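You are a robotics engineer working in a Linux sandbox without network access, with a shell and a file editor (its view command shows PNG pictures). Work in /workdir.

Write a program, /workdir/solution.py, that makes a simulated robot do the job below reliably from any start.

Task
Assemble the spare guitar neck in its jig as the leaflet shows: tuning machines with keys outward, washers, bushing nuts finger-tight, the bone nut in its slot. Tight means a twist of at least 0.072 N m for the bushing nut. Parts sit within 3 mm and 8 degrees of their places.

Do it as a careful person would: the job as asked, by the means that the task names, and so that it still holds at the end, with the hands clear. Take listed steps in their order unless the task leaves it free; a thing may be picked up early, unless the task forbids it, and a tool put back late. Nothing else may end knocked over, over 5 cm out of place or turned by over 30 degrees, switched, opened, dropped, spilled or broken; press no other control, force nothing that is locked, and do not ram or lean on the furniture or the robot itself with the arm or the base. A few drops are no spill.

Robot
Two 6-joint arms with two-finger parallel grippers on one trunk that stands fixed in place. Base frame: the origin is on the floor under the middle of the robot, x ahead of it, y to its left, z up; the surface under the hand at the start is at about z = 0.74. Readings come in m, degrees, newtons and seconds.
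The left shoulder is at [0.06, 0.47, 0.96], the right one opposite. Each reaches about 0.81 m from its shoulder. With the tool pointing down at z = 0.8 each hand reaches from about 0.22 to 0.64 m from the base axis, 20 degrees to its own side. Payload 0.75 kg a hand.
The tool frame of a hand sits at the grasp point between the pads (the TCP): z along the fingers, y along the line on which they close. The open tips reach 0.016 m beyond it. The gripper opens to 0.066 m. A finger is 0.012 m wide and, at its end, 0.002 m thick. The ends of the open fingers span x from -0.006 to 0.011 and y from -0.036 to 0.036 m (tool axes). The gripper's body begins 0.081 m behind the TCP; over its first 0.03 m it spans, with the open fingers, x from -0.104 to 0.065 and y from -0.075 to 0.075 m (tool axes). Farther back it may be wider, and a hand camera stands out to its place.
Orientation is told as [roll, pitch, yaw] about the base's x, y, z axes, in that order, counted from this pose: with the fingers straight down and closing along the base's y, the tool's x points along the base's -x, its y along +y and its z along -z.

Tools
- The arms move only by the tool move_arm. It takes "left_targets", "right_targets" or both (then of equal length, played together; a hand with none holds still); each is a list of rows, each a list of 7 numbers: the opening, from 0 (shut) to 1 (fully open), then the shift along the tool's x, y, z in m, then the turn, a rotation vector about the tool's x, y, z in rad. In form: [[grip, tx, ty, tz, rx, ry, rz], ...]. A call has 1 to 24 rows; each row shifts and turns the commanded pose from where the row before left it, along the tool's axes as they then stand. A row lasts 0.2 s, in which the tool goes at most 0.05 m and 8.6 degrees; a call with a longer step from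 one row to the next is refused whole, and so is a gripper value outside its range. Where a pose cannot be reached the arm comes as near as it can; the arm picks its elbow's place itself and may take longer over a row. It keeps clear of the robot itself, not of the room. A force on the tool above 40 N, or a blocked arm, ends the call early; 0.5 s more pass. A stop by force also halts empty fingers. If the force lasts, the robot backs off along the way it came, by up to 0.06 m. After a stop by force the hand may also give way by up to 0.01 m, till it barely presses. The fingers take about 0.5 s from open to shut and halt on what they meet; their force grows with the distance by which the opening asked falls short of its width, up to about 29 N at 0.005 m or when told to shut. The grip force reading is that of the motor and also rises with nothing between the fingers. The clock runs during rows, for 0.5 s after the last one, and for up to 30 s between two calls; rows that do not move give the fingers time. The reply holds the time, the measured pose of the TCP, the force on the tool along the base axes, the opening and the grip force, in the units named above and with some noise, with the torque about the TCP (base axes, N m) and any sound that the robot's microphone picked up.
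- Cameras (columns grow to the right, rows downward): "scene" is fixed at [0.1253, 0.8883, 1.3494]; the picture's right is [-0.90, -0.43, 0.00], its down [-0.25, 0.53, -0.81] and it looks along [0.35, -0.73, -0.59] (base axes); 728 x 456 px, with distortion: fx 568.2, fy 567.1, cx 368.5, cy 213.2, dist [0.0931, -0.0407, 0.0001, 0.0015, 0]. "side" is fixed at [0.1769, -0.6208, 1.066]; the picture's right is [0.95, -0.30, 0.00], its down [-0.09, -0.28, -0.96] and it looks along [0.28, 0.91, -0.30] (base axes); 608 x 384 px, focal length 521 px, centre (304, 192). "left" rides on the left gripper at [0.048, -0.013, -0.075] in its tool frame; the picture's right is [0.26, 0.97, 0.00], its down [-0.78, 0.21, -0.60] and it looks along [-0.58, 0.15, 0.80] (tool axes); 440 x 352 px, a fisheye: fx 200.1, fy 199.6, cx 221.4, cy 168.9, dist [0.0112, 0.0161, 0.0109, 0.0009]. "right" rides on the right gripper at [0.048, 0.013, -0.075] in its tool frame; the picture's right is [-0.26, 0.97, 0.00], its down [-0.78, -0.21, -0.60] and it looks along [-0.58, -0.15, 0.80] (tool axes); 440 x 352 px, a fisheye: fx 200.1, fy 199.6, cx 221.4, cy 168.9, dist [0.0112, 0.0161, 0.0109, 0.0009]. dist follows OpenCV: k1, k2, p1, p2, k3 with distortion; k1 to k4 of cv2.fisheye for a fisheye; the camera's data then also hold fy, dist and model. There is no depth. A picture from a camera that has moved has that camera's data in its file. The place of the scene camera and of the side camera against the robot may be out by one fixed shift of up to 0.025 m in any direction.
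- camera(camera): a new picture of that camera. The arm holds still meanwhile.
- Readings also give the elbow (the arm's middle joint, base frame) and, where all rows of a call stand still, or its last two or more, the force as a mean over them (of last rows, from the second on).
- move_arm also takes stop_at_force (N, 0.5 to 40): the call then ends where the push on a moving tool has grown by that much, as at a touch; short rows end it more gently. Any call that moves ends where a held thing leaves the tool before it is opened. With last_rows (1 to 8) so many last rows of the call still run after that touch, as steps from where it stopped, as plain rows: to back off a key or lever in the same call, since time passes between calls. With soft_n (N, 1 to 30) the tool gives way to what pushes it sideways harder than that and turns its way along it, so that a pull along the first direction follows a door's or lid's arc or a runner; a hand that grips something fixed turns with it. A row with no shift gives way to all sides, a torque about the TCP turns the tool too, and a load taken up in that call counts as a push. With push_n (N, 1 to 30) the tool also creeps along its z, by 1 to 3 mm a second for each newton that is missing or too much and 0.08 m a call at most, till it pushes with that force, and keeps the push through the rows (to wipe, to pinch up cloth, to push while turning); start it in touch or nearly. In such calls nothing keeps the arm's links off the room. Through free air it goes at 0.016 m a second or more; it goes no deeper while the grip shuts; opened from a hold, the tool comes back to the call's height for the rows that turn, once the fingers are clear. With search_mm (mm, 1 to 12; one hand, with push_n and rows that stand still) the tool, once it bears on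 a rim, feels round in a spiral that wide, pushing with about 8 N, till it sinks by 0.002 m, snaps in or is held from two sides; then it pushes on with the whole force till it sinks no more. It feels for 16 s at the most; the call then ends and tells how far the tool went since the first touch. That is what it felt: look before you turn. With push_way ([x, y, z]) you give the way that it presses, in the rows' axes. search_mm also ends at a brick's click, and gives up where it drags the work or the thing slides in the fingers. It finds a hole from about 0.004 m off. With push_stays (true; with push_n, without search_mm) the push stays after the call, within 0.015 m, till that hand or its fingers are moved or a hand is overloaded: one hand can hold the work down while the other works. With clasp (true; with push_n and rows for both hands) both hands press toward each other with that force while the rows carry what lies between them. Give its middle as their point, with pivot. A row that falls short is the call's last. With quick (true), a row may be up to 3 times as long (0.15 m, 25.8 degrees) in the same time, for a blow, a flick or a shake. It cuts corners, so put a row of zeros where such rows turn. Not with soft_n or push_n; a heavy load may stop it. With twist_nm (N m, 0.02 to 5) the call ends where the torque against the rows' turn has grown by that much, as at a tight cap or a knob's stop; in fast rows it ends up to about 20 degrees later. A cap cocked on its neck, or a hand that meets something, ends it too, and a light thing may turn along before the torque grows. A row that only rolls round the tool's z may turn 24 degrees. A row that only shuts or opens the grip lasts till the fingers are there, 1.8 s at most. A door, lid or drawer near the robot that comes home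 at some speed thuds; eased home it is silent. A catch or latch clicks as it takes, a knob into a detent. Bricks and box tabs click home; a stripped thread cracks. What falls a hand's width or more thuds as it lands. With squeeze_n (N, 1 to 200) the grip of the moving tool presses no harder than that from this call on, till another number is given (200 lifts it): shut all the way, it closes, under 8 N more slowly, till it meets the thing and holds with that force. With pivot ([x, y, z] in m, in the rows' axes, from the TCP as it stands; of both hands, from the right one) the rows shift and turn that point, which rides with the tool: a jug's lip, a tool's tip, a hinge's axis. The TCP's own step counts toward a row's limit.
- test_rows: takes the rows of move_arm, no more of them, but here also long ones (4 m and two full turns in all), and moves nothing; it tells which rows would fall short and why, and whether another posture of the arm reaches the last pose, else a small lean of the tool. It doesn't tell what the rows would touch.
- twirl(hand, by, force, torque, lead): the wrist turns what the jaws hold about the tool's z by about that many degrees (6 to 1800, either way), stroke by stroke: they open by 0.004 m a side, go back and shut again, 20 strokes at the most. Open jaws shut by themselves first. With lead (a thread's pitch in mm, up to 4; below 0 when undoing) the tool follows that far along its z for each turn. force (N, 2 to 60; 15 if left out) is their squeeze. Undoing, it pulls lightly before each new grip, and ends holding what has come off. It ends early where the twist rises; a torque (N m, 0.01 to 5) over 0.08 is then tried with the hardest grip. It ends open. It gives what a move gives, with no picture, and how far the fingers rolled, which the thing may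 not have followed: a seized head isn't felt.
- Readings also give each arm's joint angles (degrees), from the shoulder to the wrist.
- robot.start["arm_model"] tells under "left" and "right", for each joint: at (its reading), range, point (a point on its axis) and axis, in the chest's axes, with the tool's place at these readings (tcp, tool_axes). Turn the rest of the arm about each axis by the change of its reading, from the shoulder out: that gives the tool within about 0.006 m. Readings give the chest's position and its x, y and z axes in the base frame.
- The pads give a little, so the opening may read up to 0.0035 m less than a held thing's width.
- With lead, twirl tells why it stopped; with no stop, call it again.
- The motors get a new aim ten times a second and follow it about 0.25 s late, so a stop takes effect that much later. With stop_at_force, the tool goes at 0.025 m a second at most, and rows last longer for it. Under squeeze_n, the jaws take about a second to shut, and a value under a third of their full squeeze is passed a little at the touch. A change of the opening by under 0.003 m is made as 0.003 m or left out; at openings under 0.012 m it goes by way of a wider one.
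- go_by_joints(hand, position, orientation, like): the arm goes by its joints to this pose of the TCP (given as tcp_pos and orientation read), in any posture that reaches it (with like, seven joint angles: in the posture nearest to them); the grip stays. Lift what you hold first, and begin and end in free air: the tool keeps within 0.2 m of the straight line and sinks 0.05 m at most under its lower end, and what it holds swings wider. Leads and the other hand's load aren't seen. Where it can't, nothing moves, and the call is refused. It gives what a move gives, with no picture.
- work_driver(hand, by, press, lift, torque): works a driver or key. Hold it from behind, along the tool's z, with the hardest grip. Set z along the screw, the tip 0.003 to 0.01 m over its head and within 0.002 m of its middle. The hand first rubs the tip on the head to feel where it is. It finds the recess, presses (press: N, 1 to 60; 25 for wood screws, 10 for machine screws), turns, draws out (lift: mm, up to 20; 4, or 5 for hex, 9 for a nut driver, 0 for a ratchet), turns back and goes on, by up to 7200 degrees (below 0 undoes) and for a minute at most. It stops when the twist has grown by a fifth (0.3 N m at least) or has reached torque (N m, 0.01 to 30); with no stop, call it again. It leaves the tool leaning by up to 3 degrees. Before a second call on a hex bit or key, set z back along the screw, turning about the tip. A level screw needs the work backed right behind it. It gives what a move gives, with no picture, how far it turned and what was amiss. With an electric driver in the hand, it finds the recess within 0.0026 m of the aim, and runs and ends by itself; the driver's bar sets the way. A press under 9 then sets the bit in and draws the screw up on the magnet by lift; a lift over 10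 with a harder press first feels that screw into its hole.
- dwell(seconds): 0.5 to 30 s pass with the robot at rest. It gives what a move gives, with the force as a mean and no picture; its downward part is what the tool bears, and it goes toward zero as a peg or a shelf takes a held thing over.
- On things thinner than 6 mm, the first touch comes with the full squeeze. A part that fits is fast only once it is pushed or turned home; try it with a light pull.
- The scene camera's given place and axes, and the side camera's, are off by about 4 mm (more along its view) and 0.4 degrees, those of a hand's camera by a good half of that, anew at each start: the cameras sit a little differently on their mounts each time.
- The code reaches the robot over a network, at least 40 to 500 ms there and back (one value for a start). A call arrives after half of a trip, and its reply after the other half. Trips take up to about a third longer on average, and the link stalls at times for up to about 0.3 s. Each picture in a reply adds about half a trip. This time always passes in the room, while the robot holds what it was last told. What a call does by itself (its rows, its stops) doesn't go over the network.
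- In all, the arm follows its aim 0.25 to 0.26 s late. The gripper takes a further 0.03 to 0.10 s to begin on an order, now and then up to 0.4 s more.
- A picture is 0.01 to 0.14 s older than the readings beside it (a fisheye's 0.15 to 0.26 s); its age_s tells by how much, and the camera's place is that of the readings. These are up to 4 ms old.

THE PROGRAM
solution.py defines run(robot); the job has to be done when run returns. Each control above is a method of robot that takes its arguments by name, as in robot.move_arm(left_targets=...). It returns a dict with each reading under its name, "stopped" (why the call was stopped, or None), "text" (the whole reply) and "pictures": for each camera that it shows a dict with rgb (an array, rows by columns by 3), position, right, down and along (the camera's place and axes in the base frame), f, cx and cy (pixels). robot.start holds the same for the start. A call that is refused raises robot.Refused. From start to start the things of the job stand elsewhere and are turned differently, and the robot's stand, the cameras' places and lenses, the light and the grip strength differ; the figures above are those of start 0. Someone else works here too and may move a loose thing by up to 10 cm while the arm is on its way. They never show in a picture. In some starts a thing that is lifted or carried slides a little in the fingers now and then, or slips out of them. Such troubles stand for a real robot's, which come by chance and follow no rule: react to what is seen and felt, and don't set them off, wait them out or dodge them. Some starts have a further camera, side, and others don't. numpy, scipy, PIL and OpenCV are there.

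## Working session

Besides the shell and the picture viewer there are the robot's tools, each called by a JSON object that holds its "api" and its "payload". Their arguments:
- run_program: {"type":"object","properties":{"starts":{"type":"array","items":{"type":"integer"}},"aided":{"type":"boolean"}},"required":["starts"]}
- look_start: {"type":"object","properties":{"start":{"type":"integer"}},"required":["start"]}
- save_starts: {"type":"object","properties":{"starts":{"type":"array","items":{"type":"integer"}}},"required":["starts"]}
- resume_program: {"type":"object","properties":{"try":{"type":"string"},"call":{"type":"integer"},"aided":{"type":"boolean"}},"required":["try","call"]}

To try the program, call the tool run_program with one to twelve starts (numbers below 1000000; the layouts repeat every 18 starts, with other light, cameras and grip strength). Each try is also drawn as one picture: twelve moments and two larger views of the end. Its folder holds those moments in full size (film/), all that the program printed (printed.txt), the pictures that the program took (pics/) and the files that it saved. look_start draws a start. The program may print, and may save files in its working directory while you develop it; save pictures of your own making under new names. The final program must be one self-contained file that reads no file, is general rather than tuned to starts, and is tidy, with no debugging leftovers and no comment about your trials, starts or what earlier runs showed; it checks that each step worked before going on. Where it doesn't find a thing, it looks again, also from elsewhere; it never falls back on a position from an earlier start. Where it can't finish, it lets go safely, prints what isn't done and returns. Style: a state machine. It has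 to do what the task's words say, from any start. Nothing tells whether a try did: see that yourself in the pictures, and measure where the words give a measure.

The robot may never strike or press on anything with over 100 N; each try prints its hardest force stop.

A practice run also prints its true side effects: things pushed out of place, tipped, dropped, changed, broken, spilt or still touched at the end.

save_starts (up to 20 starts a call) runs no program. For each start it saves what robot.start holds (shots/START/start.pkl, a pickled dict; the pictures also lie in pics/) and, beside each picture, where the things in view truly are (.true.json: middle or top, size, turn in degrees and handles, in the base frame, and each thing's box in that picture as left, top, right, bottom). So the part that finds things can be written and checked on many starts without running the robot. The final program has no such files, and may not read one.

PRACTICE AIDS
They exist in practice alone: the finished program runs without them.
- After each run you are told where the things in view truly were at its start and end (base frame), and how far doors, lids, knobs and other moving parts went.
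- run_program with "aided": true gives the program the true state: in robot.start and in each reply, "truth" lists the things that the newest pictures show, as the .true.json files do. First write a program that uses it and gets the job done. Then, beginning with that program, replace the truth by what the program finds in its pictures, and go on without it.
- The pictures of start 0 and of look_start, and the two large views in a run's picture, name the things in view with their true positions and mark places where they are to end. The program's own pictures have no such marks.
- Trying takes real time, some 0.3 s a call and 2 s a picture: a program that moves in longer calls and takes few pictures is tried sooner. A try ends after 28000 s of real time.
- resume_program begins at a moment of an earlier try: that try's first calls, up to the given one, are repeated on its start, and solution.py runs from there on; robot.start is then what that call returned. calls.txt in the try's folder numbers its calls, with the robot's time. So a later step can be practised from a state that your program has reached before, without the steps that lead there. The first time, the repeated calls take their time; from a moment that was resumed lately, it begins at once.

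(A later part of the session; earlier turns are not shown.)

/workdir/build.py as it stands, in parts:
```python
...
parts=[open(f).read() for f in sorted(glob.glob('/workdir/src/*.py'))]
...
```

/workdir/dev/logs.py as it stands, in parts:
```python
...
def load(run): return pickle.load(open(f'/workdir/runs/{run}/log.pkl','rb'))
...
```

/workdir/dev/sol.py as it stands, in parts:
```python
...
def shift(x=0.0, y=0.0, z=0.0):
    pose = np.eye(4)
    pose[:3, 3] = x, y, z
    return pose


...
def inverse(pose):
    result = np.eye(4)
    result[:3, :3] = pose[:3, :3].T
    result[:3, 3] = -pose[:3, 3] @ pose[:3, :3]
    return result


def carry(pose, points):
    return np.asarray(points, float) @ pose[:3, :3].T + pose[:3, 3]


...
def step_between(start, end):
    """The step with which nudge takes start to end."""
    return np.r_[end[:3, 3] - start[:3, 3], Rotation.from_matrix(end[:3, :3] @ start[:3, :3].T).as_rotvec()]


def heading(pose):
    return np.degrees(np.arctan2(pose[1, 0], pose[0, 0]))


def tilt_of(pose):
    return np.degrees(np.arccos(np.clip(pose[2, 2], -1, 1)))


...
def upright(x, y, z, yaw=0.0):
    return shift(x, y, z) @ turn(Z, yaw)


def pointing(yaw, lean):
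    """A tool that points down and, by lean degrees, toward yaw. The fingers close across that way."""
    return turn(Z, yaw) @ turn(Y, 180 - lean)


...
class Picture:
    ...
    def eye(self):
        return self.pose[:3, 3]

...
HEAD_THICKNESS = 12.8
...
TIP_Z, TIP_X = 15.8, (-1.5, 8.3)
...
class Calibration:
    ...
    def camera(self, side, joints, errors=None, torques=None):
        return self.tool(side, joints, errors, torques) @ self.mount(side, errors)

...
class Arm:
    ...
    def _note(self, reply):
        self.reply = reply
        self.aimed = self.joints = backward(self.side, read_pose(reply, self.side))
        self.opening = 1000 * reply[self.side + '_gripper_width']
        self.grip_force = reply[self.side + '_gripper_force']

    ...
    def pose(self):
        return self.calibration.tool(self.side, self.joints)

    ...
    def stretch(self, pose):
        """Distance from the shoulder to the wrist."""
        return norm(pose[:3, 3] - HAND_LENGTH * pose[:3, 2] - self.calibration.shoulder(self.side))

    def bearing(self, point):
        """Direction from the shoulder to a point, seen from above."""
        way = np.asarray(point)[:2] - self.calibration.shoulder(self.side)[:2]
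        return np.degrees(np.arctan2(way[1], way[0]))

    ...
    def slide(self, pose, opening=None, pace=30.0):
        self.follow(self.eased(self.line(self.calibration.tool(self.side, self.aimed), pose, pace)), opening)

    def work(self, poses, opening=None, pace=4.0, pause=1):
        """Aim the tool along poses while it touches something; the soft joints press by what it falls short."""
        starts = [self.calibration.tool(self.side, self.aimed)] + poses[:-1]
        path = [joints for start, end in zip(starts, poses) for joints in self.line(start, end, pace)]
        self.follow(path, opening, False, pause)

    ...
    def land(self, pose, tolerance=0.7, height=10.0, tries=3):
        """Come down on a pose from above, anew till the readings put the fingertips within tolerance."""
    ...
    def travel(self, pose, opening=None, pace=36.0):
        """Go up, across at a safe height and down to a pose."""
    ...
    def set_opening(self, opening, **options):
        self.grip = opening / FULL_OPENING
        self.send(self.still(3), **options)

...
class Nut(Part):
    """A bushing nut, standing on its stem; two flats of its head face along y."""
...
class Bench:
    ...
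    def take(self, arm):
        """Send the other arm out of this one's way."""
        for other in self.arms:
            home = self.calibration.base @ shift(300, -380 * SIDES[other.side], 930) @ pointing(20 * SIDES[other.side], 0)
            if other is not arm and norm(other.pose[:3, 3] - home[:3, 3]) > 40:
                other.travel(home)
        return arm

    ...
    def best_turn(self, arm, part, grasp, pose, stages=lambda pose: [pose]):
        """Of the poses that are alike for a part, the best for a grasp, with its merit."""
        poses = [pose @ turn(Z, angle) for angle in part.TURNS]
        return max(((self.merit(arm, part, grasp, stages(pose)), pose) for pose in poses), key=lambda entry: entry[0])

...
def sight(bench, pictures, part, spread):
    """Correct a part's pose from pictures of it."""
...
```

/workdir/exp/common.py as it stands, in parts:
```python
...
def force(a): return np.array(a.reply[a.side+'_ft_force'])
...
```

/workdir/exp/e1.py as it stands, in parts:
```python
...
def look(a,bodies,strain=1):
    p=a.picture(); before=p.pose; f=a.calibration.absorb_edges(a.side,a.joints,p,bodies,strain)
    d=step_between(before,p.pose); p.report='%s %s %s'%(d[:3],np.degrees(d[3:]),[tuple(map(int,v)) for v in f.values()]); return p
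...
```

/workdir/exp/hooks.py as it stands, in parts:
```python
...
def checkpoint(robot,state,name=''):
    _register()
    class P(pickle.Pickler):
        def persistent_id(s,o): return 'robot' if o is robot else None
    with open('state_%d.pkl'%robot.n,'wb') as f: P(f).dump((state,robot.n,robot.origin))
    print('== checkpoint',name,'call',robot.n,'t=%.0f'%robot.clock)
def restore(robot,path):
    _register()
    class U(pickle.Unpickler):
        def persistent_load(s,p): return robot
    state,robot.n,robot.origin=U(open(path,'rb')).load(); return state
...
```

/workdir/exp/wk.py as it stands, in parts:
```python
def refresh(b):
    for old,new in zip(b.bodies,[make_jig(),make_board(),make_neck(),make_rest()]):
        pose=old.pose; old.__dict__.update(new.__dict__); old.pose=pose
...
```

```bash
cd /workdir; cat src/e_parts.py src/f_shop.py src/g_skills.py src/h_neck.py
```

```text
# ---------------------------------------------------------------- the small parts and how they are seen

class Outline:
    """Edges by which a bright metal part is recognised; either side of an edge may be the darker one."""

    def __init__(self):
        self.points, self.ways, self.outward, self.radii, self.weights = [], [], [], [], []

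    def _add(self, points, ways, outward, radius, weight):
        self.points += list(points)
        self.ways += list(ways)
        self.outward += list(outward)
        self.radii += [radius] * len(points)
        self.weights += [weight] * len(points)
        return self

    def rim(self, corners, height, weight=1.0, lower=False, each=1):
        """A level polygon; a lower rim shows only where it faces the camera."""
        corners = np.c_[corners, np.full(len(corners), height)]
        sides = np.repeat(np.roll(corners, -1, 0) - corners, each, 0)
        shares = np.tile((np.arange(each) + 1) / (each + 1), len(corners))[:, None]
        ways = sides / norm(sides)[:, None]
        return self._add(np.repeat(corners, each, 0) + shares * sides, ways, np.cross(ways, Z) * lower, 0.0, weight)

    def rod(self, start, end, radius, weight=1.0, count=6):
        points = np.linspace(start, end, count)
        ways = np.tile((points[1] - points[0]) / norm(points[1] - points[0]), (count, 1))
        return self._add(points, ways, 0 * ways, radius, weight)._add(points, ways, 0 * ways, -radius, weight)

    def seen_from(self, eye):
        """Points, directions and weights of the edges that face an eye, given in the part's own frame."""
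        points, ways = np.array(self.points), np.array(self.ways)
        sideways = np.cross(ways, eye - points)
        points = points + np.array(self.radii)[:, None] * sideways / (norm(sideways)[:, None] + 1e-9)
        facing = (np.array(self.outward) * (eye - points)).sum(1) >= 0
        return points[facing], ways[facing], np.array(self.weights)[facing]


def edge_evidence(picture, outline, poses, middle):
    """Sum of the picture's edges along the outline, for each of some poses near a middle one, and the weight seen."""
    points, ways, weights = outline.seen_from(carry(inverse(middle), picture.eye))
    pixels = picture.project(carry(middle, points))
    along = picture.project(carry(middle, points + 0.1 * ways)) - pixels
    along, shown = along / (norm(along)[:, None] + 1e-9), picture.shows(pixels)
    if not shown.any():
        return np.zeros(len(poses)), 0.0
    cosine, sine = along[shown].T
    tensor = picture.edges(picture.project(points[shown] @ poses[:, :3, :3].transpose(0, 2, 1) + poses[:, None, :3, 3]))
    across = np.maximum((tensor * np.c_[sine * sine, -2 * sine * cosine, cosine * cosine]).sum(-1), 0)
    lengthwise = np.maximum(tensor[..., 0] + tensor[..., 2] - across, 0)
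    return (np.log1p(np.sqrt(across) / 0.02) - np.log1p(np.sqrt(lengthwise) / 0.02)) @ weights[shown], weights[shown].sum()


def fit_outline(pictures, outline, pose, spread, rounds=7, count=400):
    """The pose, within about this spread along and about its own axes, at which the outline suits the pictures best."""
    random = np.random.default_rng(0)
    mean, root = np.zeros(6), np.diag(np.asarray(spread, float))
    for index in range(rounds):
        steps = mean + random.standard_normal((count * (3 if index == 0 else 1), 6)) @ root.T
        steps[0] = mean
        moves = np.tile(np.eye(4), (len(steps), 1, 1))
        moves[:, :3, :3], moves[:, :3, 3] = Rotation.from_rotvec(steps[:, 3:], degrees=True).as_matrix(), steps[:, :3]
        poses = pose @ moves
        sums, weights = zip(*(edge_evidence(picture, outline, poses, poses[0]) for picture in pictures))
        scores = np.sum(sums, 0) / max(np.sum(weights), 0.6 * np.sum(outline.weights))
        order = np.argsort(0.01 * ((steps / (np.asarray(spread) + 1e-9)) ** 2).sum(1) - scores)
        elite = steps[order[:12]]
        mean = elite[0] if index < 2 else elite.mean(0)
        root = np.linalg.cholesky(np.cov(elite.T) + 0.12 * root @ root.T + 1e-12 * np.eye(6))
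    return poses[order[0]], float(scores[order[0]])


def stadium(half_width, half_length, count=7):
    """Corners of a rectangle whose ends along y are rounded off."""
    angles = np.linspace(0, np.pi, count)
    cap = np.c_[half_width * np.cos(angles), half_length - half_width + half_width * np.sin(angles)]
    return np.r_[cap, -cap]


def grip_at(point, yaw, lean):
    """The tool with the middle of its fingertips at a point."""
    return shift(*point) @ pointing(yaw, lean) @ shift(*-TIP)


def tip_rise(lean):
    """How far the middle of a leaning fingertip lies above its lower corner."""
    return (TIP_X[1] - TIP_X[0]) / 2 * abs(np.sin(np.radians(lean)))


def corner_grip(height, rise, lean):
    """The tool with its fingertips' lower corner at a height, and their edge at most rise higher on the part's axis."""
    half, angle = (TIP_X[1] - TIP_X[0]) / 2, np.radians(lean)
    ahead = max(half * np.cos(angle) - rise / max(abs(np.tan(angle)), 1e-6), 0.0)
    return grip_at((np.sign(lean) * ahead, 0, height + tip_rise(lean)), 0, lean)


class Part(Body):
    """A loose part. Its origin lies in the middle of its underside; TURNS about z leave it as it was."""

    TURNS = (0,)

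    def __init__(self, pose):
        super().__init__([], self.SOLIDS)
        self.pose, self.fitted = pose, False


class Machine(Part):
    """A tuning machine; its key points along x."""

    NAME, WIDTH, OPENING = 'tuning machine', 19.0, 30.0
    SOLIDS = [Prism(rectangle(-10, 10, -10, 10), 0, 11), Prism(circle(4, 8), 11, 41.5),
              Prism(rectangle(10, 24, -2.5, 2.5), 4, 10), Prism(stadium(7.8, 11.3, 4) + (31, 0), 4, 10)]
    OUTLINE = (Outline().rim(rectangle(-9.25, 9.25, -9.25, 9.25), 10.8, each=6)
               .rim(stadium(7.2, 11, 9) + (31.1, 0), 9.1).rim(stadium(7.2, 11, 9) + (31.1, 0), 5, lower=True)
               .rod((12, 0, 7.4), (21, 0, 7.4), 1.85, 0.6, 4).rod((0, 0, 19), (0, 0, 37), 2.5, 0.6))

    def grasps(self):
        return [grip_at((0, 0, 5.4 + tip_rise(lean)), yaw, lean) for yaw in (0, 180) for lean in range(-32, 33, 4)]


class Washer(Part):
    NAME, WIDTH, OPENING, THICKNESS, TURNS = 'washer', 16.0, 23.0, 1.8, range(0, 360, 15)
    SOLIDS = [Prism(circle(8.2), 0, THICKNESS)]
    OUTLINE = Outline().rim(circle(7.9, 24), THICKNESS).rim(circle(4.6, 16), THICKNESS)

    def grasps(self):
        return [corner_grip(0.0, 0.6, lean) for lean in range(-28, 29, 4)]


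class Nut(Part):
    """A bushing nut, standing on its stem; two flats of its head face along y."""

    NAME, WIDTH, OPENING, HEIGHT, STEM, TURNS = 'bushing nut', 11.0, 19.0, 12.0, 7.0, range(0, 360, 60)
    SOLIDS = [Prism(circle(6.5, 6), 0, HEIGHT)]
    OUTLINE = (Outline().rim(circle(6.35, 6), HEIGHT, each=4).rim(circle(3.1, 14), HEIGHT)
               .rim(circle(6.35, 6), STEM, 0.3, lower=True, each=4))

    def grasps(self):
        return [corner_grip(self.STEM + 0.6, 1.0, lean) for lean in range(0, 33, 4)]


class Bone(Part):
    """The bone nut; it is longest along x."""

    NAME, WIDTH, OPENING, HEIGHT = 'bone nut', 42.0, 52.0, 9.3
    SOLIDS = [Prism(rectangle(-21, 21, -2.5, 2.5), 0, HEIGHT)]
    OUTLINE = (Outline().rim(rectangle(-21, 21, -2.5, 2.5), HEIGHT, each=8)
               .rim(rectangle(-21, 21, -2.5, 2.5), 0, 0.5, lower=True, each=8))

    def grasps(self):
        return [turn(Z, yaw) @ corner_grip(2.5, 1.0, lean) for yaw in (90, -90) for lean in range(-36, 37, 4)]


# ---------------------------------------------------------------- the bench: what stands where, and what can be done

class Bench:
    """Both arms and everything on the table."""

    def __init__(self, robot):
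        self.jig, self.board, self.neck, self.rest = self.bodies = [make_jig(), make_board(), make_neck(), make_rest()]
        self.calibration = Calibration(robot.start, self.bodies)
        self.arms = [Arm(robot, side, self.calibration) for side in SIDES]
        self.left, self.right = self.arms
        self.parts = []

    def look(self, arm, strain=1.0):
        """A picture from an arm's camera, which also tells where that arm truly is."""
        picture = arm.picture()
        picture.fits = self.calibration.absorb_edges(arm.side, arm.joints, picture, self.bodies, strain)
        return picture

    def take(self, arm):
        """Send the other arm out of this one's way."""
        for other in self.arms:
            home = self.calibration.base @ shift(300, -380 * SIDES[other.side], 930) @ pointing(20 * SIDES[other.side], 0)
            if other is not arm and norm(other.pose[:3, 3] - home[:3, 3]) > 40:
                other.travel(home)
        return arm

    def room(self, arm, pose, opening, spared, heights=(3, 12, 30)):
        """Clearance of a hand that comes down to a pose, from everything but the spared things."""
        points, needed = hand_points(arm.side, opening)
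        points = np.concatenate([carry(pose, points) + height * Z for height in heights])
        needed, low = np.tile(needed, len(heights)), points[:, 2] < 75
        if not low.any():
            return 10.0
        obstacles = [thing for thing in self.bodies + self.parts if thing not in spared]
        return min(clearance(points[low], needed[low], obstacles), (points[:, 2] - needed).min())

    def merit(self, arm, part, grasp, poses):
        """How well an arm can hold a part by a grasp in all these poses; below zero where it can't."""
        if not all(arm.reaches(pose @ grasp) for pose in poses):
            return -10.0
        room = min(self.room(arm, pose @ grasp, part.OPENING, [part]) for pose in poses)
        slack = LONGEST_REACH - max(arm.stretch(pose @ grasp) for pose in poses)
        return room if room < 0 else min(room, 3.0) + min(slack, 10) / 10 + 1.5 * abs((poses[0] @ grasp)[2, 2]) ** 4

    def best_turn(self, arm, part, grasp, pose, stages=lambda pose: [pose]):
        """Of the poses that are alike for a part, the best for a grasp, with its merit."""
        poses = [pose @ turn(Z, angle) for angle in part.TURNS]
        return max(((self.merit(arm, part, grasp, stages(pose)), pose) for pose in poses), key=lambda entry: entry[0])

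    def ways_to_hold(self, part, poses_for):
        """Arms and grasps that can do the poses which poses_for gives for an arm, with their merit."""
        ways = [(self.merit(arm, part, grasp, poses_for(arm)), arm, grasp)
                for arm in self.arms for grasp in part.grasps()]
        return sorted((way for way in ways if way[0] > 0), key=lambda way: -way[0])

    def best_way(self, part, ways, pose):
        """Of these ways, the best that also works where the part has this pose."""
        best = (0.0, None, None)
        for merit, arm, grasp in ways:
            if merit > best[0]:
                best = max(best, (min(merit, self.merit(arm, part, grasp, [pose])), arm, grasp), key=lambda way: way[0])
        return best

    def stopover(self, part, ways):
        """Where to put a part down, and how, so that one of these ways can take it on: merit, arm, grasp, pose."""
        first_ways = self.ways_to_hold(part, lambda arm: [part.pose])
        corners = np.concatenate([np.r_[prism.lower, prism.upper] for prism in part.solids])
        others = [thing for thing in self.bodies + self.parts if thing is not part]
        best = (0.0, None, None, None)
        for x, y in [(-68, y) for y in (50, 25, 75, 0, 100, -25)] + [part.pose[:2, 3]]:
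            for yaw in range(0, 360, 15):
                pose = upright(x, y, 0, yaw)
                room = clearance(carry(pose, corners), 2.0, others)
                if room > best[0]:
                    onward = self.best_way(part, ways, pose)[0]
                    if onward > best[0]:
                        merit, arm, grasp = self.best_way(part, first_ways, pose)
                        best = max(best, (min(merit, onward, room), arm, grasp, pose), key=lambda way: way[0])
            if best[0] > 3:
                break
        return best


# ---------------------------------------------------------------- handling parts

def sight(bench, pictures, part, spread):
    """Correct a part's pose from pictures of it."""
    pose, score = fit_outline(pictures, part.OUTLINE, part.pose, spread)
    print('   sight', step_between(part.pose, pose)[:3], round(wrap(heading(pose) - heading(part.pose)), 1), round(score, 2))
    if score < 0.3:
        raise Trouble(f'a {part.NAME} is not where it was')
    return pose


def pick(bench, arm, part, grasp):
    """Take a part and lift it; returns its pose in the hand."""
    bench.take(arm).travel(shift(z=45) @ part.pose @ grasp, part.OPENING)
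    part.pose = sight(bench, [bench.look(arm)], part, (1.5, 1.5, 0.5, 0, 0, 2))
    arm.slide(shift(z=14) @ part.pose @ grasp)
    part.pose = sight(bench, [bench.look(arm)], part, (0.7, 0.7, 0.7, 0, 0, 1))
    miss = arm.land(part.pose @ grasp, 1.2)
    arm.set_opening(0)
    held = inverse(arm.pose) @ part.pose
    print('   picked', miss, arm.opening)
    arm.load_depth = 10.0
    arm.slide(shift(z=15) @ arm.pose)
    return in_hand(bench, arm, part, held)


def in_hand(bench, arm, part, held):
    picture = bench.look(arm)
    part.pose = arm.pose @ held
    part.pose = sight(bench, [picture], part, (1, 0.5, 1, 0, 1.5, 0))
    return inverse(arm.pose) @ part.pose


def release(arm, part):
    """Let go without a jerk and draw the hand up."""
    arm.set_opening(part.OPENING)
    arm.load_depth = 0.0
    arm.slide(shift(z=40) @ arm.pose)


def put_down(bench, arm, part, held, pose):
    arm.travel(shift(z=14) @ pose @ inverse(held))
    held = in_hand(bench, arm, part, held)
    target = pose @ inverse(held)
    arm.land(shift(z=1.5) @ target, 1.5)
    arm.work([shift(z=-2) @ target])
    part.pose = arm.pose @ held
    part.pose = upright(*part.pose[:2, 3], pose[2, 3], heading(part.pose))
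    release(arm, part)


def pocket_pose(post):
    return upright(*post, POCKET_FLOOR, 0 if post[0] > 0 else 180)


def cornered(arm, seat, tilt, inset, height):
    """A machine tipped onto the corner away from its key and toward the arm, so far in from the pocket's corner."""
    side = np.sign((arm.calibration.shoulder(arm.side) - seat[:3, 3]) @ seat[:3, 1])
    corner = np.array([-9.6, 9.6 * side, 0])
    return (seat @ shift(*corner) @ shift(inset, -side * inset, height) @ turn(Y, -tilt) @ turn(X, -side * tilt)
            @ shift(*-corner))


def seat_machine(bench, arm, machine, held, seat):
    """Dip one corner into the pocket, slide it against both walls and stand the machine up there."""
    arm.travel(shift(z=16) @ seat @ inverse(held))
    for _ in range(5):
        held = in_hand(bench, arm, machine, held)

        def tool(*stage):
            return cornered(arm, seat, *stage) @ inverse(held)

        arm.glide(arm.standoff(tool(7, 2.5, 0), 10))
        arm.glide(tool(7, 2.5, 0))
        arm.work([tool(7, -3.5, -1), tool(4, -3.5, -2), tool(0, -3.5, -5), tool(0, 0, -6)], pace=3)
        off = inverse(seat) @ arm.pose @ held
        print('   seat', off[:3, 3], round(tilt_of(off), 1), round(heading(off), 1))
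        if norm(off[:2, 3]) < 1.6 and off[2, 3] < 1.5:
            arm.work([tool(0, 0, -1.5)])
            machine.pose, machine.fitted = seat, True
            return release(arm, machine)
        arm.work([shift(z=8) @ arm.pose])
        arm.slide(shift(z=16) @ seat @ inverse(held))
    raise Trouble('a tuning machine does not go into its pocket')


def fit_machine(bench, post):
    seat = pocket_pose(post)
    machines = [part for part in bench.parts if isinstance(part, Machine) and not part.fitted]
    while True:
        ways = bench.ways_to_hold(machines[0], lambda arm: [seat, cornered(arm, seat, 7, 2.5, 2)])
        plans = [(*bench.best_way(machine, ways, machine.pose), machine) for machine in machines]
        merit, arm, grasp, machine = max(plans, key=lambda plan: plan[0])
        if merit > 1.5:
            print('direct', post, arm.side, round(merit, 1), machine.pose[:2, 3], round(tilt_of(grasp)))
            return seat_machine(bench, arm, machine, pick(bench, arm, machine, grasp), seat)
        for machine in sorted(machines, key=lambda machine: machine.pose[1, 3]):
            merit, arm, grasp, pose = bench.stopover(machine, ways)
            if merit > 1.5:
                print('via', post, arm.side, round(merit, 1), machine.pose[:2, 3], round(tilt_of(grasp)), pose[:2, 3], heading(pose))
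                put_down(bench, arm, machine, pick(bench, arm, machine, grasp), pose)
                break
        else:
            raise Trouble('no tuning machine can be reached')


# ---------------------------------------------------------------- the neck

NECK_MASS, NECK_BALANCE, HEEL = 0.45, 262.0, np.array([0.0, 535.0, 0.0])
COLLAR_HEIGHT = 4.2


def sight_neck(bench, arms, spread):
    """Correct the neck's pose from these arms' pictures."""
    neck, expected = bench.neck, bench.neck.pose
    for widening in (1, 3):
        neck.pose = expected
        bench.calibration.loosen(neck, widening * np.array(spread))
        fits = [bench.look(arm).fits.get(neck, (0, 1)) for arm in arms]
        print('   neck', step_between(NECK_SEATED, neck.pose)[:3], np.degrees(step_between(NECK_SEATED, neck.pose)[3:]), np.ravel(fits))
        if all(fitting > max(20, 0.4 * due) for fitting, due in fits):
            return
    raise Trouble('the neck is not where it was')


def neck_in_hand(bench, held, arms, spread):
    bench.neck.pose = bench.left.pose @ held
    sight_neck(bench, arms, spread)
    return inverse(bench.left.pose) @ bench.neck.pose


def neck_heights(neck):
    """How far the last pair of holes and the heel lie above their places."""
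    return carry(neck.pose, [(0, 40, 0), HEEL])[:, 2] - NECK_SEATED[2, 3]


def grasp_neck(bench):
    """Take the neck where it balances, with the right hand's camera over the pockets; returns its pose in the hand."""
    arm, neck = bench.left, bench.neck
    for lean in range(12, 46, 2):
        grasp = grip_at((0, NECK_BALANCE, 1 + tip_rise(lean)), -90, lean)
        if all(arm.reaches(shift(6, -6) @ pose @ grasp) for pose in (neck.pose, NECK_SEATED)):
            break
    else:
        raise Trouble('the neck is out of reach')
    arm.travel(shift(z=45) @ neck.pose @ grasp, FULL_OPENING)
    bench.right.overlook(0, -10, 225, 45, 5)
    sight_neck(bench, bench.arms, (3, 3, 1, 0.3, 0.3, 0.5))
    arm.land(neck.pose @ grasp, 1.5)
    arm.set_opening(0)
    if not 38 < arm.opening < 50:
        raise Trouble('the fingers have missed the neck')
    arm.bear(NECK_MASS)
    return inverse(arm.pose) @ neck.pose


def neck_aim(height, pitch):
    return shift(z=height) @ NECK_SEATED @ turn(X, pitch)


def carry_neck(bench, held):
    """Bring the neck over the jig and lower it, headstock first, till the posts stand through their holes."""
    arm, start = bench.left, bench.neck.pose
    for pose in (shift(z=12) @ start, shift(z=72 - start[2, 3]) @ start, neck_aim(44, 1.5)):
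        arm.slide(pose @ inverse(held), pace=12)
        held = neck_in_hand(bench, held, bench.arms, (2, 2, 2, 1.5, 1.5, 0.5))
    for _ in range(6):
        arm.slide(neck_aim(36, 1.5) @ inverse(held), pace=4)
        held = neck_in_hand(bench, held, [bench.right], (1, 1, 1, 0.3, 0.3, 0.3))
        if norm(bench.neck.pose[:2, 3]) < 1.6:
            break
        arm.slide(neck_aim(44, 1.5) @ inverse(held), pace=8)
    for height in (20, 9):
        arm.slide(neck_aim(height, 1.5) @ inverse(held), pace=4)
        held = neck_in_hand(bench, held, [bench.right], (1, 1, 3, 0.6, 0.3, 0.3))
        if neck_heights(bench.neck)[0] > height + 8:
            raise Trouble('the headstock lies on top of a post')
    return held


def jiggle(arm, goal, beat):
    """Go to a pose while the first and the last joint, which leave the height alone, sweep the headstock about."""
    first, last = arm.aimed, arm.calibration.joints(arm.side, goal)
    steps = np.arange(1, 24)
    path = first + (last - first) * np.minimum(steps / 12, 1)[:, None]
    path[:-1, 0] += np.radians(0.16) * np.sin(2 * np.pi * (steps[:-1] + beat) / 17)
    path[:-1, 5] += np.radians(0.46) * np.sin(2 * np.pi * (steps[:-1] + beat) / 6)
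    arm.follow(list(path), free=False)


def seat_neck(bench, held):
    """With the heel in the air and the headstock resting lightly, work the holes over the machines' collars."""
    arm, neck = bench.left, bench.neck
    for attempt in range(10):
        nose = neck.pose[2, 3] - NECK_SEATED[2, 3] - 6
        jiggle(arm, neck_aim(nose, np.degrees((7 - nose) / NECK_BALANCE)) @ inverse(held), 23 * attempt)
        held = neck_in_hand(bench, held, [bench.right], (1, 1, 3, 1, 0.3, 0.3))
        if neck_heights(neck)[0] < COLLAR_HEIGHT - 1.5:
            break
    arm.work([neck_aim(-2, 0.7) @ inverse(held), neck_aim(-3, 0.2) @ inverse(held)], pace=2)
    neck.pose = arm.pose @ held
    arm.bear(0.0)
    arm.work([arm.pose])
    arm.set_opening(FULL_OPENING)
    arm.slide(shift(z=45) @ arm.pose)
    sight_neck(bench, bench.arms, (1, 1, 3, 0.6, 0.5, 0.3))
```

```bash
cd /workdir; cat build.py exp/hooks.py exp/e1.py exp/common.py exp/wk.py exp/u1.py exp/u2.py dev/logs.py dev/mont.py
```

```text
import sys,glob
parts=[open(f).read() for f in sorted(glob.glob('/workdir/src/*.py'))]
out='/workdir/solution.py'
args=sys.argv[1:]
open('/workdir/dev/sol.py','w').write(''.join(parts))
if args!=['lib']:
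    if args and args!=['final']: parts+=['\n\n'+open('/workdir/exp/hooks.py').read()]+['\n\n'+open(a).read() for a in args if a!='dev']
    open(out,'w').write(''.join(parts)); compile(''.join(parts),out,'exec')
# ---- development hooks (not part of the final program)
import pickle, traceback
LOG=[]; TAG=['']
np.set_printoptions(precision=2,suppress=True,linewidth=200)
def _slim(r): return {k:v for k,v in r.items() if k not in('text','pictures','arm_model')}
class Spy:
    def __init__(s,robot): s._r=robot; s.start=robot.start; s.Refused=robot.Refused; s.n=0; s.origin=None; s.clock=0; s.truth=robot.start.get('truth'); LOG.append(dict(kind='start',reply={k:v for k,v in robot.start.items() if k!='text'}))
    def __getattr__(s,name):
        f=getattr(s._r,name)
        def call(**kw):
            r=f(**kw); s.n+=1; s.clock=r.get('clock',s.clock); s.truth=r.get('truth') or s.truth
            e=dict(kind=name,n=s.n,args=kw,reply=_slim(r),tag=TAG[0],clock=s.clock)
            if name=='camera': e['data']=r['pictures'][kw['camera']]
            elif r.get('stopped') or set(kw)&{'push_n','search_mm','twist_nm'} or name not in('move_arm','go_by_joints') or 'sound' in r.get('text',''): e['text']=r.get('text')
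            LOG.append(e); return r
        return call
_pic=Arm.picture
def _picture(self):
    p=_pic(self); LOG[-1].update(side=self.side,joints=self.joints,opening=self.opening,live=p); return p
Arm.picture=_picture
_send=Arm.send
def _send2(self,rows,**kw):
    try: _send(self,rows,**kw)
    finally: LOG[-1].update(side=self.side,command=self.command,joints=self.joints,ways=self.ways.copy(),pose=self.pose)
Arm.send=_send2
_anchor=Arm.anchor
def _anchor2(self,c):
    _anchor(self,c); LOG[-1].update(side=self.side,command=self.command,joints=self.joints,ways=self.ways.copy(),pose=self.pose)
Arm.anchor=_anchor2
def save_log():
    for e in LOG:
        if 'live' in e:
            p=e.pop('live'); e['pose']=p.pose; e['clear']=np.packbits(p.clear)
    pickle.dump(LOG,open('log.pkl','wb'))
def note(**kw): LOG.append(dict(kind='note',tag=TAG[0],**kw))
_real_run=globals().get('run')
def run(robot):
    try: (globals().get('experiment') or _real_run)(Spy(robot))
    except BaseException as e: print('CRASH',repr(e),[(f.name,f.lineno) for f in traceback.extract_tb(e.__traceback__)])
    finally: save_log()

import sys as _sys, types as _types, io as _io
def _register():
    m=_types.ModuleType('sol'); m.__dict__.update(globals()); _sys.modules['sol']=m
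    for v in list(globals().values()):
        if isinstance(v,type) and v.__module__ in(__name__,'builtins') and v.__name__ in globals() and v not in(int,float,str):
            try: v.__module__='sol'
            except TypeError: pass
def checkpoint(robot,state,name=''):
    _register()
    class P(pickle.Pickler):
        def persistent_id(s,o): return 'robot' if o is robot else None
    with open('state_%d.pkl'%robot.n,'wb') as f: P(f).dump((state,robot.n,robot.origin))
    print('== checkpoint',name,'call',robot.n,'t=%.0f'%robot.clock)
def restore(robot,path):
    _register()
    class U(pickle.Unpickler):
        def persistent_load(s,p): return robot
    state,robot.n,robot.origin=U(open(path,'rb')).load(); return state
def true_things(robot,name):
    if robot.origin is None:
        t=[t for t in robot.start['truth'] if t['name']=='guitar neck'][0]
        robot.origin=np.round((np.array(t['centre'])*1000-[633,215,0])/50)*50+[517.1,-25.25,0]; robot.origin[2]=740
    return [dict(t,pose=upright(*(np.array(t['centre'])*1000-robot.origin),t['yaw'])) for t in robot.truth if t['name']==name]
def boot(robot):
    jig,board,neck,rest=make_jig(),make_board(),make_neck(),make_rest(); neck.pose=shift(115.9,0,22); board.pose=shift(-134.1,35); rest.pose=shift(115.9,0,0)
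    bodies=[jig,board,neck,rest]; cal=Calibration(robot.start,bodies)
    arms={s:Arm(robot,s,cal) for s in SIDES}
    p=Picture(robot.start['pictures']['scene']); p.pose=cal.base@p.pose
    sc,T=search_body(p,jig,np.arange(-180,180,4),(100,900,-500,700)); sc,T=search_body(p,jig,heading(T)+np.arange(-3,3.1,.5),(100,900,-500,700))
    print('jig',round(sc,2),T[:2,3],heading(T)); cal.set_origin(T)
    cal.loosen(board,[3,3,.01,.01,.01,.3]); cal.loosen(neck,[3,3,.01,.01,.01,.3])
    for s,a in arms.items(): a.anchor(a.command)
    return cal,arms,bodies
def look(a,bodies,strain=1):
    p=a.picture(); before=p.pose; f=a.calibration.absorb_edges(a.side,a.joints,p,bodies,strain)
    d=step_between(before,p.pose); p.report='%s %s %s'%(d[:3],np.degrees(d[3:]),[tuple(map(int,v)) for v in f.values()]); return p
def park(a):
    a.travel(a.calibration.base@shift(300,-380*SIDES[a.side],960)@pointing(20*SIDES[a.side],0))
def first_look(a,bodies,y):
    cal=a.calibration; jig=bodies[0]
    a.travel(a.within_reach(shift(-10,y,200)@pointing(0,0)),opening=20); TAG[0]='first'
    p2=a.picture(); o2=a.opening; a.set_opening(66); p=a.picture(); a.views=[(p,a.opening),(p2,o2)]
    steep=p.rays(np.stack(np.indices(p.clear.shape)[::-1],-1))[...,2]<-.6; clear=p.clear; p.clear=clear&steep
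    sc,T=search_body(p,jig,np.arange(-10,10.1,1),(-150,150,-200,700)); p.clear=clear
    pts=np.array([[x,yy,15.] for x in(-40,40) for yy in(-60,y+150)]); cal.absorb_points(a.side,a.joints,p,pts,p.project(carry(T,pts)),4.)
    f=cal.absorb_edges(a.side,a.joints,p,bodies); print('first',a.side,round(sc,2),T[:2,3],round(heading(T),1),[tuple(map(int,v)) for v in f.values()])
def view(a,x,y,yaw,lean,h=200):
    T=pointing(yaw,lean); m=a.calibration.mount(a.side); c=(T@m)[:3,3]
    return a.within_reach(shift(*(np.array([x,y,h])-c))@T)
def survey(cal,arms,bodies,verbose=True):
    L,R=arms['left'],arms['right']; pics=[]
    park(L); first_look(R,bodies,0); TAG[0]='survey'
    for x,y,yaw,lean in [(-160,-10,0,-10),(-160,-200,25,-5),(-20,-200,30,10),(-10,-90,60,10),(-110,-60,90,0)]:
        R.travel(view(R,x,y,yaw,lean)); p=look(R,bodies); pics.append(p)
        if verbose: print('R',p.report)
    park(R); first_look(L,bodies,60); TAG[0]='survey'
    for x,y,yaw,lean in [(-150,130,-20,-5),(-160,310,0,-12),(-160,500,10,-12),(-10,480,0,0),(-10,320,-20,5),(-20,170,-35,15),(-110,190,-90,0)]:
        L.travel(view(L,x,y,yaw,lean)); p=look(L,bodies); pics.append(p)
        if verbose: print('L',p.report)
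    return pics
def true_machines(robot):
    out=[]
    for t in true_things(robot,'tuning machine'):
        T=t['pose']@turn(Z,90)@shift(-14.2,0,0); T[2,3]=t['foot_top_z'][0]*1000-740; out.append((T,t['tilt']))
    return out
def at_tip(point,orient): return shift(*point)@orient@shift(*-TIP)
def force(a): return np.array(a.reply[a.side+'_ft_force'])
def short_survey(cal,arms,bodies):
    L,R=arms['left'],arms['right']
    park(L); first_look(R,bodies,0); TAG[0]='survey'
    for x,y,yaw,lean in [(-160,-10,0,-10),(-20,-160,30,10),(-10,-90,60,10),(-110,-60,90,0)]:
        R.travel(view(R,x,y,yaw,lean)); p=look(R,bodies); R.views.append((p,R.opening))
    print('fingers',cal.absorb_fingers('right',R.views),cal.errors['right'][18:21]); del R.views
    park(R); first_look(L,bodies,40); TAG[0]='survey'
    for x,y,yaw,lean in [(-150,130,-20,-5),(-160,310,0,-12),(-10,480,0,0),(-20,170,-35,15),(-110,190,-90,0)]:
        L.travel(view(L,x,y,yaw,lean)); p=look(L,bodies); L.views.append((p,L.opening))
    print('fingers',cal.absorb_fingers('left',L.views),cal.errors['left'][18:21]); del L.views
def refresh(b):
    for old,new in zip(b.bodies,[make_jig(),make_board(),make_neck(),make_rest()]):
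        pose=old.pose; old.__dict__.update(new.__dict__); old.pose=pose
def true_washers(robot):
    out=[]
    for t in true_things(robot,'washer'):
        T=t['pose'].copy(); T[2,3]=(7.7 if T[2,3]<10 else 16 if T[2,3]<20 else T[2,3]-.9); out.append((T,t['tilt']))
    return out

def reattach(b,robot,n):
    robot.n=n; robot.origin=np.array([517.1,-25.25,740])
    for a in b.arms:
        a._note(robot.start); a.grip=min(a.opening/66,1); a.anchor(read_pose(robot.start,a.side)); a.ways[:]=0
def torque(a): return np.array(a.reply[a.side+'_wrist_torque'])
def experiment(robot):
    b=restore(robot,'/workdir/runs/023_start0/state_244.pkl'); cal=b.calibration; refresh(b); reattach(b,robot,331)
    nut=Nut(upright(-72,20,0,3)); b.parts.append(nut); post=(23,-40); arm=b.right
    TAG[0]='nut'
    g=corner_grip(7.6,1.,20)
    m,start=b.best_turn(arm,nut,g,nut.pose); print('pick',m,heading(start)); nut.pose=start
    b.take(arm).travel(shift(z=40)@nut.pose@g,nut.OPENING)
    nut.pose=sight(b,[b.look(arm)],nut,(1.5,1.5,0,0,0,20))
    m,nut.pose=b.best_turn(arm,nut,g,nut.pose); print('pick',m,heading(nut.pose))
    arm.slide(shift(z=14)@nut.pose@g)
    nut.pose=sight(b,[b.look(arm)],nut,(.7,.7,0,0,0,4))
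    miss=arm.land(nut.pose@g,.7)
    arm.set_opening(0); held=inverse(arm.pose)@nut.pose
    print('   picked',miss,(inverse(nut.pose)@arm.pose@inverse(g))[:3,3],arm.opening)
    arm.slide(shift(z=15)@arm.pose)
    p=b.look(arm); nut.pose=arm.pose@held; nut.pose=sight(b,[p],nut,(.7,.7,.3,0,2,3)); held=inverse(arm.pose)@nut.pose
    print('   held',step_between(np.eye(4),g@held))
    centre=arm.bearing(post)
    def seat(z,yaw): return upright(*carry(b.neck.pose,(*post,HEAD_THICKNESS+z)),centre+yaw)
    print([arm.reaches(seat(z,a)@g) for z in(-5,25) for a in(-30,30)])
    arm.travel(shift(z=6)@seat(20,30)@inverse(held))
    p=b.look(arm); nut.pose=arm.pose@held; nut.pose=sight(b,[p],nut,(.4,.4,.3,0,1,2)); held=inverse(arm.pose)@nut.pose
    print('miss',arm.land(seat(19.5,30)@inverse(held),.5))
    checkpoint(robot,(b,nut,held),'hover')
    for z in(15,10,5,0,-4,-8,-11):
        arm.work([seat(z,30)@inverse(held)],pace=2); T=inverse(seat(0,30))@arm.pose@held
        print(z,T[:3,3],round(tilt_of(T),1),force(arm),arm.reply['text'][-80:] if 'sound' in arm.reply['text'] else '')
    b.look(arm); robot.camera(camera='side')
    checkpoint(robot,(b,nut,held),'down')
def experiment(robot):
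    b,nut,held=restore(robot,'/workdir/runs/028_start0/state_363.pkl'); cal=b.calibration
    post=(23,-40); arm=b.right; TAG[0]='nut'
    centre=arm.bearing(post)
    def seat(z,yaw): return upright(*carry(b.neck.pose,(*post,HEAD_THICKNESS+z)),centre+yaw)
    def say(w):
        T=inverse(seat(0,0))@arm.pose@held; txt=arm.reply['text']
        print(w,T[:3,3],round(heading(T),1),round(tilt_of(T),1),round(arm.opening,1),torque(arm),txt[txt.find('sound'):][:80] if 'sound' in txt else ''); return T[2,3]
    arm.work([seat(-3,30)@inverse(held)],pace=2); z=say('relax')
    for i in range(8):
        arm.work([seat(z-3,a)@inverse(held) for a in range(25,-31,-5)],pace=30,pause=2); z=say('turned')
        arm.work([seat(z,-30)@inverse(held)],opening=19,pause=2)
        arm.work([seat(z,a)@inverse(held) for a in range(-25,31,5)],pace=30,pause=2); say('  back')
        p=b.look(arm); pose,score=fit_outline([p],nut.OUTLINE,seat(z,30),(.3,.3,2,0,0,15)); T=inverse(seat(0,30))@pose; print('    seen',T[:3,3],round(heading(T),1),round(score,2))
        arm.set_opening(0); say('  shut')
    robot.camera(camera='side')
    checkpoint(robot,(b,nut,held),'turned')
import pickle,sys,numpy as np,cv2
sys.path.insert(0,'/workdir/dev')
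from sol import *
from mont import mont
np.set_printoptions(precision=2,suppress=True,linewidth=200)
def load(run): return pickle.load(open(f'/workdir/runs/{run}/log.pkl','rb'))
def pics(log,tag=None):
    out=[]
    for e in log:
        if e['kind']=='camera' and 'pose' in e and (tag is None or e['tag'].startswith(tag)):
            p=Picture(e['data']); p.pose=e['pose']; p.clear=np.unpackbits(e['clear'])[:p.clear.size].reshape(p.clear.shape)>0
            p.e=e; p.tag=e['tag']; p.side=e['side']; out.append(p)
    return out
def bgr(p): return np.ascontiguousarray(p.image[...,::-1].astype(np.uint8))
def crop(p,point,half=40,scale=6,marks=(),color=(0,0,255)):
    c=p.project(np.array(point,float)); M=np.array([[scale,0,scale*(half-c[0])],[0,scale,scale*(half-c[1])]])
    im=cv2.warpAffine(bgr(p),M,(int(2*half*scale),)*2,flags=cv2.INTER_CUBIC)
    for poly in marks:
        q=(p.project(np.array(poly,float))-c+half)*scale
        cv2.polylines(im,[np.rint(q*16).astype(np.int32)],False,color,1,cv2.LINE_AA,4)
    return im
def ortho(p,x0,x1,y0,y1,z,res=0.5):
    g=np.stack(np.meshgrid(np.arange(x0,x1,res),np.arange(y0,y1,res),[z],indexing='ij'),-1)[:,:,0]
    return np.clip(p.read(p.project(g))[...,::-1],0,255).astype(np.uint8).copy()
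def true_world(log):
    """function that takes a truth entry to its pose in the world"""
    t=[t for t in log[0]['reply']['truth'] if t['name']=='guitar neck'][0]
    o=np.array(t['centre'])*1000-[115.9,240.25,35]; o[2]=740
    return lambda t: upright(*(np.array(t['centre'])*1000-o),t['yaw'])
def patch(p,T,x0,x1,y0,y1,z,res=0.2):
    g=np.stack(np.meshgrid(np.arange(x0,x1,res),np.arange(y0,y1,res),[z],indexing='ij'),-1)[:,:,0]
    return np.clip(p.read(p.project(carry(T,g)))[...,::-1],0,255).astype(np.uint8).copy()
import sol as _sol
def state(path):
    class U(pickle.Unpickler):
        def persistent_load(s,p): return None
    return U(open('/workdir/runs/'+path,'rb')).load()[0]
def overlay(p,outline,pose,half=50,scale=4,centre=(0,0,0)):
    pts,ways,w=outline.seen_from(carry(inverse(pose),p.eye))
    return crop(p,carry(pose,centre),half,scale,[carry(pose,[a-.5*b,a+.5*b]) for a,b in zip(pts,ways)])
import sys,cv2,numpy as np
def mont(ims,cols,scale=2,out='/workdir/tmp/v.png',labels=None):
    ims=[cv2.imread(i) if isinstance(i,str) else i for i in ims]
    ims=[cv2.resize(i,None,fx=scale,fy=scale,interpolation=cv2.INTER_CUBIC) if scale!=1 else i.copy() for i in ims]
    ims=[cv2.cvtColor(i,cv2.COLOR_GRAY2BGR) if i.ndim==2 else i for i in ims]
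    h=max(i.shape[0] for i in ims); w=max(i.shape[1] for i in ims)
    rows=(len(ims)+cols-1)//cols
    M=np.zeros((rows*h,cols*w,3),np.uint8)
    for k,i in enumerate(ims):
        if labels: cv2.putText(i,str(labels[k]),(3,14),0,0.5,(0,255,255),1)
        M[k//cols*h:k//cols*h+i.shape[0],k%cols*w:k%cols*w+i.shape[1]]=i
    cv2.imwrite(out,M)
if __name__=='__main__':
    fs=sys.argv[3:]
    mont(fs,int(sys.argv[1]),float(sys.argv[2]),labels=[f.split('/')[-1] for f in fs])
```

```bash
cd /workdir; cat > exp/u3.py <<'EOF'
def experiment(robot):
    b=restore(robot,'/workdir/runs/023_start0/state_244.pkl'); cal=b.calibration; refresh(b)
    nut=Nut(upright(-72,20,0,3)); b.parts.append(nut); post=(-23,-40); arm=b.right
    TAG[0]='nut'
    g=shift(0,0,7.6)@pointing(0,0)@shift(0,0,-TIP_Z)
    m,start=b.best_turn(arm,nut,g,nut.pose); print('pick',m,heading(start)); nut.pose=start
    b.take(arm).travel(shift(z=40)@nut.pose@g,nut.OPENING)
    nut.pose=sight(b,[b.look(arm)],nut,(1.5,1.5,0,0,0,20))
    m,nut.pose=b.best_turn(arm,nut,g,nut.pose); print('pick',m,heading(nut.pose))
    arm.slide(shift(z=14)@nut.pose@g)
    nut.pose=sight(b,[b.look(arm)],nut,(.7,.7,0,0,0,4))
    miss=arm.land(nut.pose@g,.7)
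    arm.set_opening(0); held=inverse(arm.pose)@nut.pose
    print('   picked',miss,(inverse(nut.pose)@arm.pose@inverse(g))[:3,3],arm.opening)
    arm.slide(shift(z=15)@arm.pose)
    p=b.look(arm); nut.pose=arm.pose@held; nut.pose=sight(b,[p],nut,(.7,.7,.3,0,2,3)); held=inverse(arm.pose)@nut.pose
    print('   held',step_between(np.eye(4),g@held))
    centre=arm.bearing(post)
    def seat(z,yaw): return upright(*carry(b.neck.pose,(*post,HEAD_THICKNESS+z)),centre+yaw)
    print([round(arm.stretch(seat(z,0)@g)) for z in(-5,25)])
    arm.travel(shift(z=6)@seat(20,0)@inverse(held))
    p=b.look(arm); nut.pose=arm.pose@held; nut.pose=sight(b,[p],nut,(.4,.4,.3,0,1,2)); held=inverse(arm.pose)@nut.pose
    print('miss',arm.land(seat(19.5,0)@inverse(held),.5))
    for z in(15,10,5,0,-4,-8):
        arm.work([seat(z,0)@inverse(held)],pace=2); T=inverse(seat(0,0))@arm.pose@held
        print(z,T[:3,3],round(tilt_of(T),1),force(arm),arm.reply['text'][-80:] if 'sound' in arm.reply['text'] else '')
    b.look(arm); robot.camera(camera='side')
    checkpoint(robot,(b,nut,held),'down')
    for i in range(5):
        r=robot.twirl(hand='right',by=360,lead=1.0,torque=0.08); arm._note(r)
        T=inverse(seat(0,0))@arm.pose@held; txt=r['text']
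        print(i,'t=%.0f'%r['clock'],T[:3,3],round(heading(T)),r['stopped'],'|',txt if i==0 else txt[:txt.find('clock')]+txt[txt.find('chest axes'):][60:])
        b.look(arm); robot.camera(camera='side')
EOF
python3 build.py exp/e1.py exp/common.py exp/wk.py exp/u3.py; python3 -c "
import pickle
l=pickle.load(open('runs/018_start0/log.pkl','rb'))
import collections
print(collections.Counter(t['name'] for t in l[0]['reply']['truth']))
for t in l[0]['reply']['truth']:
    if t['name'] not in('washer','tuning machine'): print(t)
" | cut -c1-330
```

```text
Counter({'tuning machine': 6, 'washer': 6, 'bushing nut': 2, 'guitar neck': 1, 'bone nut': 1})
{'name': 'guitar neck', 'centre': [0.633, 0.215, 0.775], 'size': [0.661, 0.078, 0.025], 'yaw': -90.0, 'tilt': 0, 'foot_top_z': [0.762, 0.787]}
{'name': 'bone nut', 'centre': [0.383, -0.103, 0.76], 'size': [0.005, 0.042, 0.01], 'yaw': -90.0, 'tilt': 0, 'foot_top_z': [0.755, 0.764]}
{'name': 'bushing nut', 'centre': [0.364, 0.44, 0.746], 'size': [0.013, 0.011, 0.012], 'yaw': 124.0, 'tilt': 0, 'foot_top_z': [0.74, 0.752]}
{'name': 'bushing nut', 'centre': [0.604, 0.255, 0.746], 'size': [0.013, 0.011, 0.012], 'yaw': -33.0, 'tilt': 0, 'foot_top_z': [0.74, 0.752]}
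```

{"api": "resume_program", "payload": {"try": "023_start0", "call": 244, "aided": true}}

```text
start 0: the program ran to its end; ended at 750 s after 46 calls; force stops 0; side effects: nk neck is still touched; nk bush3 is still touched; picture: runs/030_start0/film.png
truly, at the start (base frame, m): guitar neck middle [0.633, 0.215, 0.775], turned -90.0 degrees; tuning machine middle [0.39, 0.483, 0.76], turned 97.0 degrees; washer middle [0.383, 0.117, 0.749], turned -96.0 degrees; tuning machine middle [0.358, 0.346, 0.76], turned -98.0 degrees; washer middle [0.375, 0.076, 0.749], turned -71.0 degrees; tuning machine middle [0.436, 0.217, 0.76], turned 27.0 degrees; washer middle [0.403, 0.043, 0.757], turned -90.0 degrees; tuning machine middle [0.403, 0.398, 0.76], turned -80.0 degrees; washer middle [0.403, 0.007, 0.757], turned -90.0 degrees; tuning machine middle [0.433, 0.559, 0.76], turned -110.0 degrees; washer middle [0.363, -0.029, 0.749], turned -91.0 degrees; tuning machine middle [0.347, 0.27, 0.76], turned -62.0 degrees; washer middle [0.403, -0.065, 0.757], turned -90.0 degrees; bone nut middle [0.383, -0.103, 0.76], turned -90.0 degrees; bushing nut middle [0.364, 0.44, 0.746], turned 124.0 degrees; bushing nut middle [0.604, 0.255, 0.746], turned -33.0 degrees
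truly, at the end (base frame, m): guitar neck middle [0.518, 0.215, 0.784], turned -90.0 degrees; tuning machine middle [0.48, -0.065, 0.781], turned 90.0 degrees; washer middle [0.383, 0.117, 0.749], turned -96.0 degrees; tuning machine middle [0.554, -0.065, 0.78], turned -90.0 degrees; washer middle [0.375, 0.076, 0.749], turned -71.0 degrees; tuning machine middle [0.554, 0.015, 0.78], turned -90.0 degrees; washer middle [0.403, 0.043, 0.757], turned -90.0 degrees; tuning machine middle [0.48, 0.015, 0.78], turned 89.0 degrees; washer middle [0.403, 0.007, 0.757], turned -90.0 degrees; tuning machine middle [0.48, -0.025, 0.78], turned 89.0 degrees; washer middle [0.363, -0.029, 0.749], turned -91.0 degrees; tuning machine middle [0.554, -0.025, 0.78], turned -90.0 degrees; washer middle [0.403, -0.065, 0.757], turned -90.0 degrees; bone nut middle [0.383, -0.103, 0.76], turned -90.0 degrees; bushing nut middle [0.364, 0.44, 0.746], turned 124.0 degrees; bushing nut middle [0.604, 0.255, 0.746], turned -33.0 degrees
pick -10.0 3.0000000000000004
   sight [-0.99 -1.54 -0.  ] -5.2 1.07
pick -10.0 -2.2485115098193726
   sight [ 0.15  0.67 -0.  ] -0.7 1.01
   picked [-2.28 -0.4   2.74] [-1.55 -0.41  2.65] 10.3
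   sight [0.96 0.15 0.15] 0.4 0.85
   held [ 2.47  0.6  -2.53 -0.01 -0.03  0.01]
[596, 599]
   sight [ 0.43 -0.19  0.23] -0.4 1.13
miss [-0.58 -1.71 -1.85]
15 [-2.53 -0.88 14.97] 0.1 [-1.2 -0.7  5.1] 
10 [-2.39 -0.38  9.29] 0.5 [-5.2 -3.9  2.5] 
5 [-0.92 -0.06  4.31] 0.7 [9.4 9.6 6.7] 
0 [-0.24 -0.24 -1.91] 0.5 [6.7 7.1 3.5] 
-4 [ 0.57 -0.3  -2.18] 0.7 [ 9.1 10.8  7.7] 
-8 [ 0.89 -0.21 -2.02] 0.5 [-14.  -11.7   7. ] 
== checkpoint down call 274 t=550
0 t=601 [ -4.14  -0.47 -10.52] -172 the arm has no room for the strokes | clock: 601.0
left_tcp_pos: [0.2893, 0.3898, 0.9297]
left_orientation: [0.0, -0.7, -18.0]
left_ft_force: [-0.4, -0.3, 0.1]
left_mean force: [0.41, 0.12, -0.23]
left_wrist_torque: [-0.01, 0.02, -0.01]
left_gripper_width: 0.0659
left_gripper_force: 0.1
left_joint angles: [19.2, -16.3, 0.0, 133.1, 0.0, 62.5, 1.2]
left_elbow: [0.034, 0.4791, 1.265]
right_tcp_pos: [0.493, -0.0672, 0.7997]
right_orientation: [-0.8, -1.8, -132.8]
right_ft_force: [11.5, 9.8, 0.4]
right_mean force: [12.28, 10.86, 1.61]
right_wrist_torque: [-0.15, 0.03, 0.0]
right_gripper_width: 0.0108
right_gripper_force: 13.5
right_joint angles: [42.7, 66.4, 0.0, 28.5, 0.7, 86.9, 175.4]
right_elbow: [0.2798, -0.2672, 1.025]
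chest position: [-0.0002, 0.0002, 0.96]
chest axes: [[1.0, 0.0, 0.0001], [0.0, 1.0, 0.0], [-0.0001, 0.0, 1.0]]
fingers rolled: 151.0
strokes: 5
stopped: the arm has no room for the strokes
1 t=642 [-7.2  -0.77 -1.68] -172 the arm has no room for the strokes | 0.0, 1.0]]
fingers rolled: 2.0
strokes: 3
stopped: the arm has no room for the strokes
2 t=680 [-8.58 -0.75 -7.78] -172 the arm has no room for the strokes | 0.0, 1.0]]
fingers rolled: 2.0
strokes: 3
stopped: the arm has no room for the strokes
3 t=719 [-5.13 -3.25 -7.67] -173 the force on the tool changed by as much as was asked; the commanded pose is now the measured one | 0]]
stopped: the force on the tool changed by as much as was asked; the commanded pose is now the measured one
fingers rolled: 0.0
strokes: 0
4 t=748 [-10.78  -0.07  -9.15] -173 the arm has no room for the strokes | 0.0, 1.0]]
fingers rolled: 2.0
strokes: 3
stopped: the arm has no room for the strokes
```

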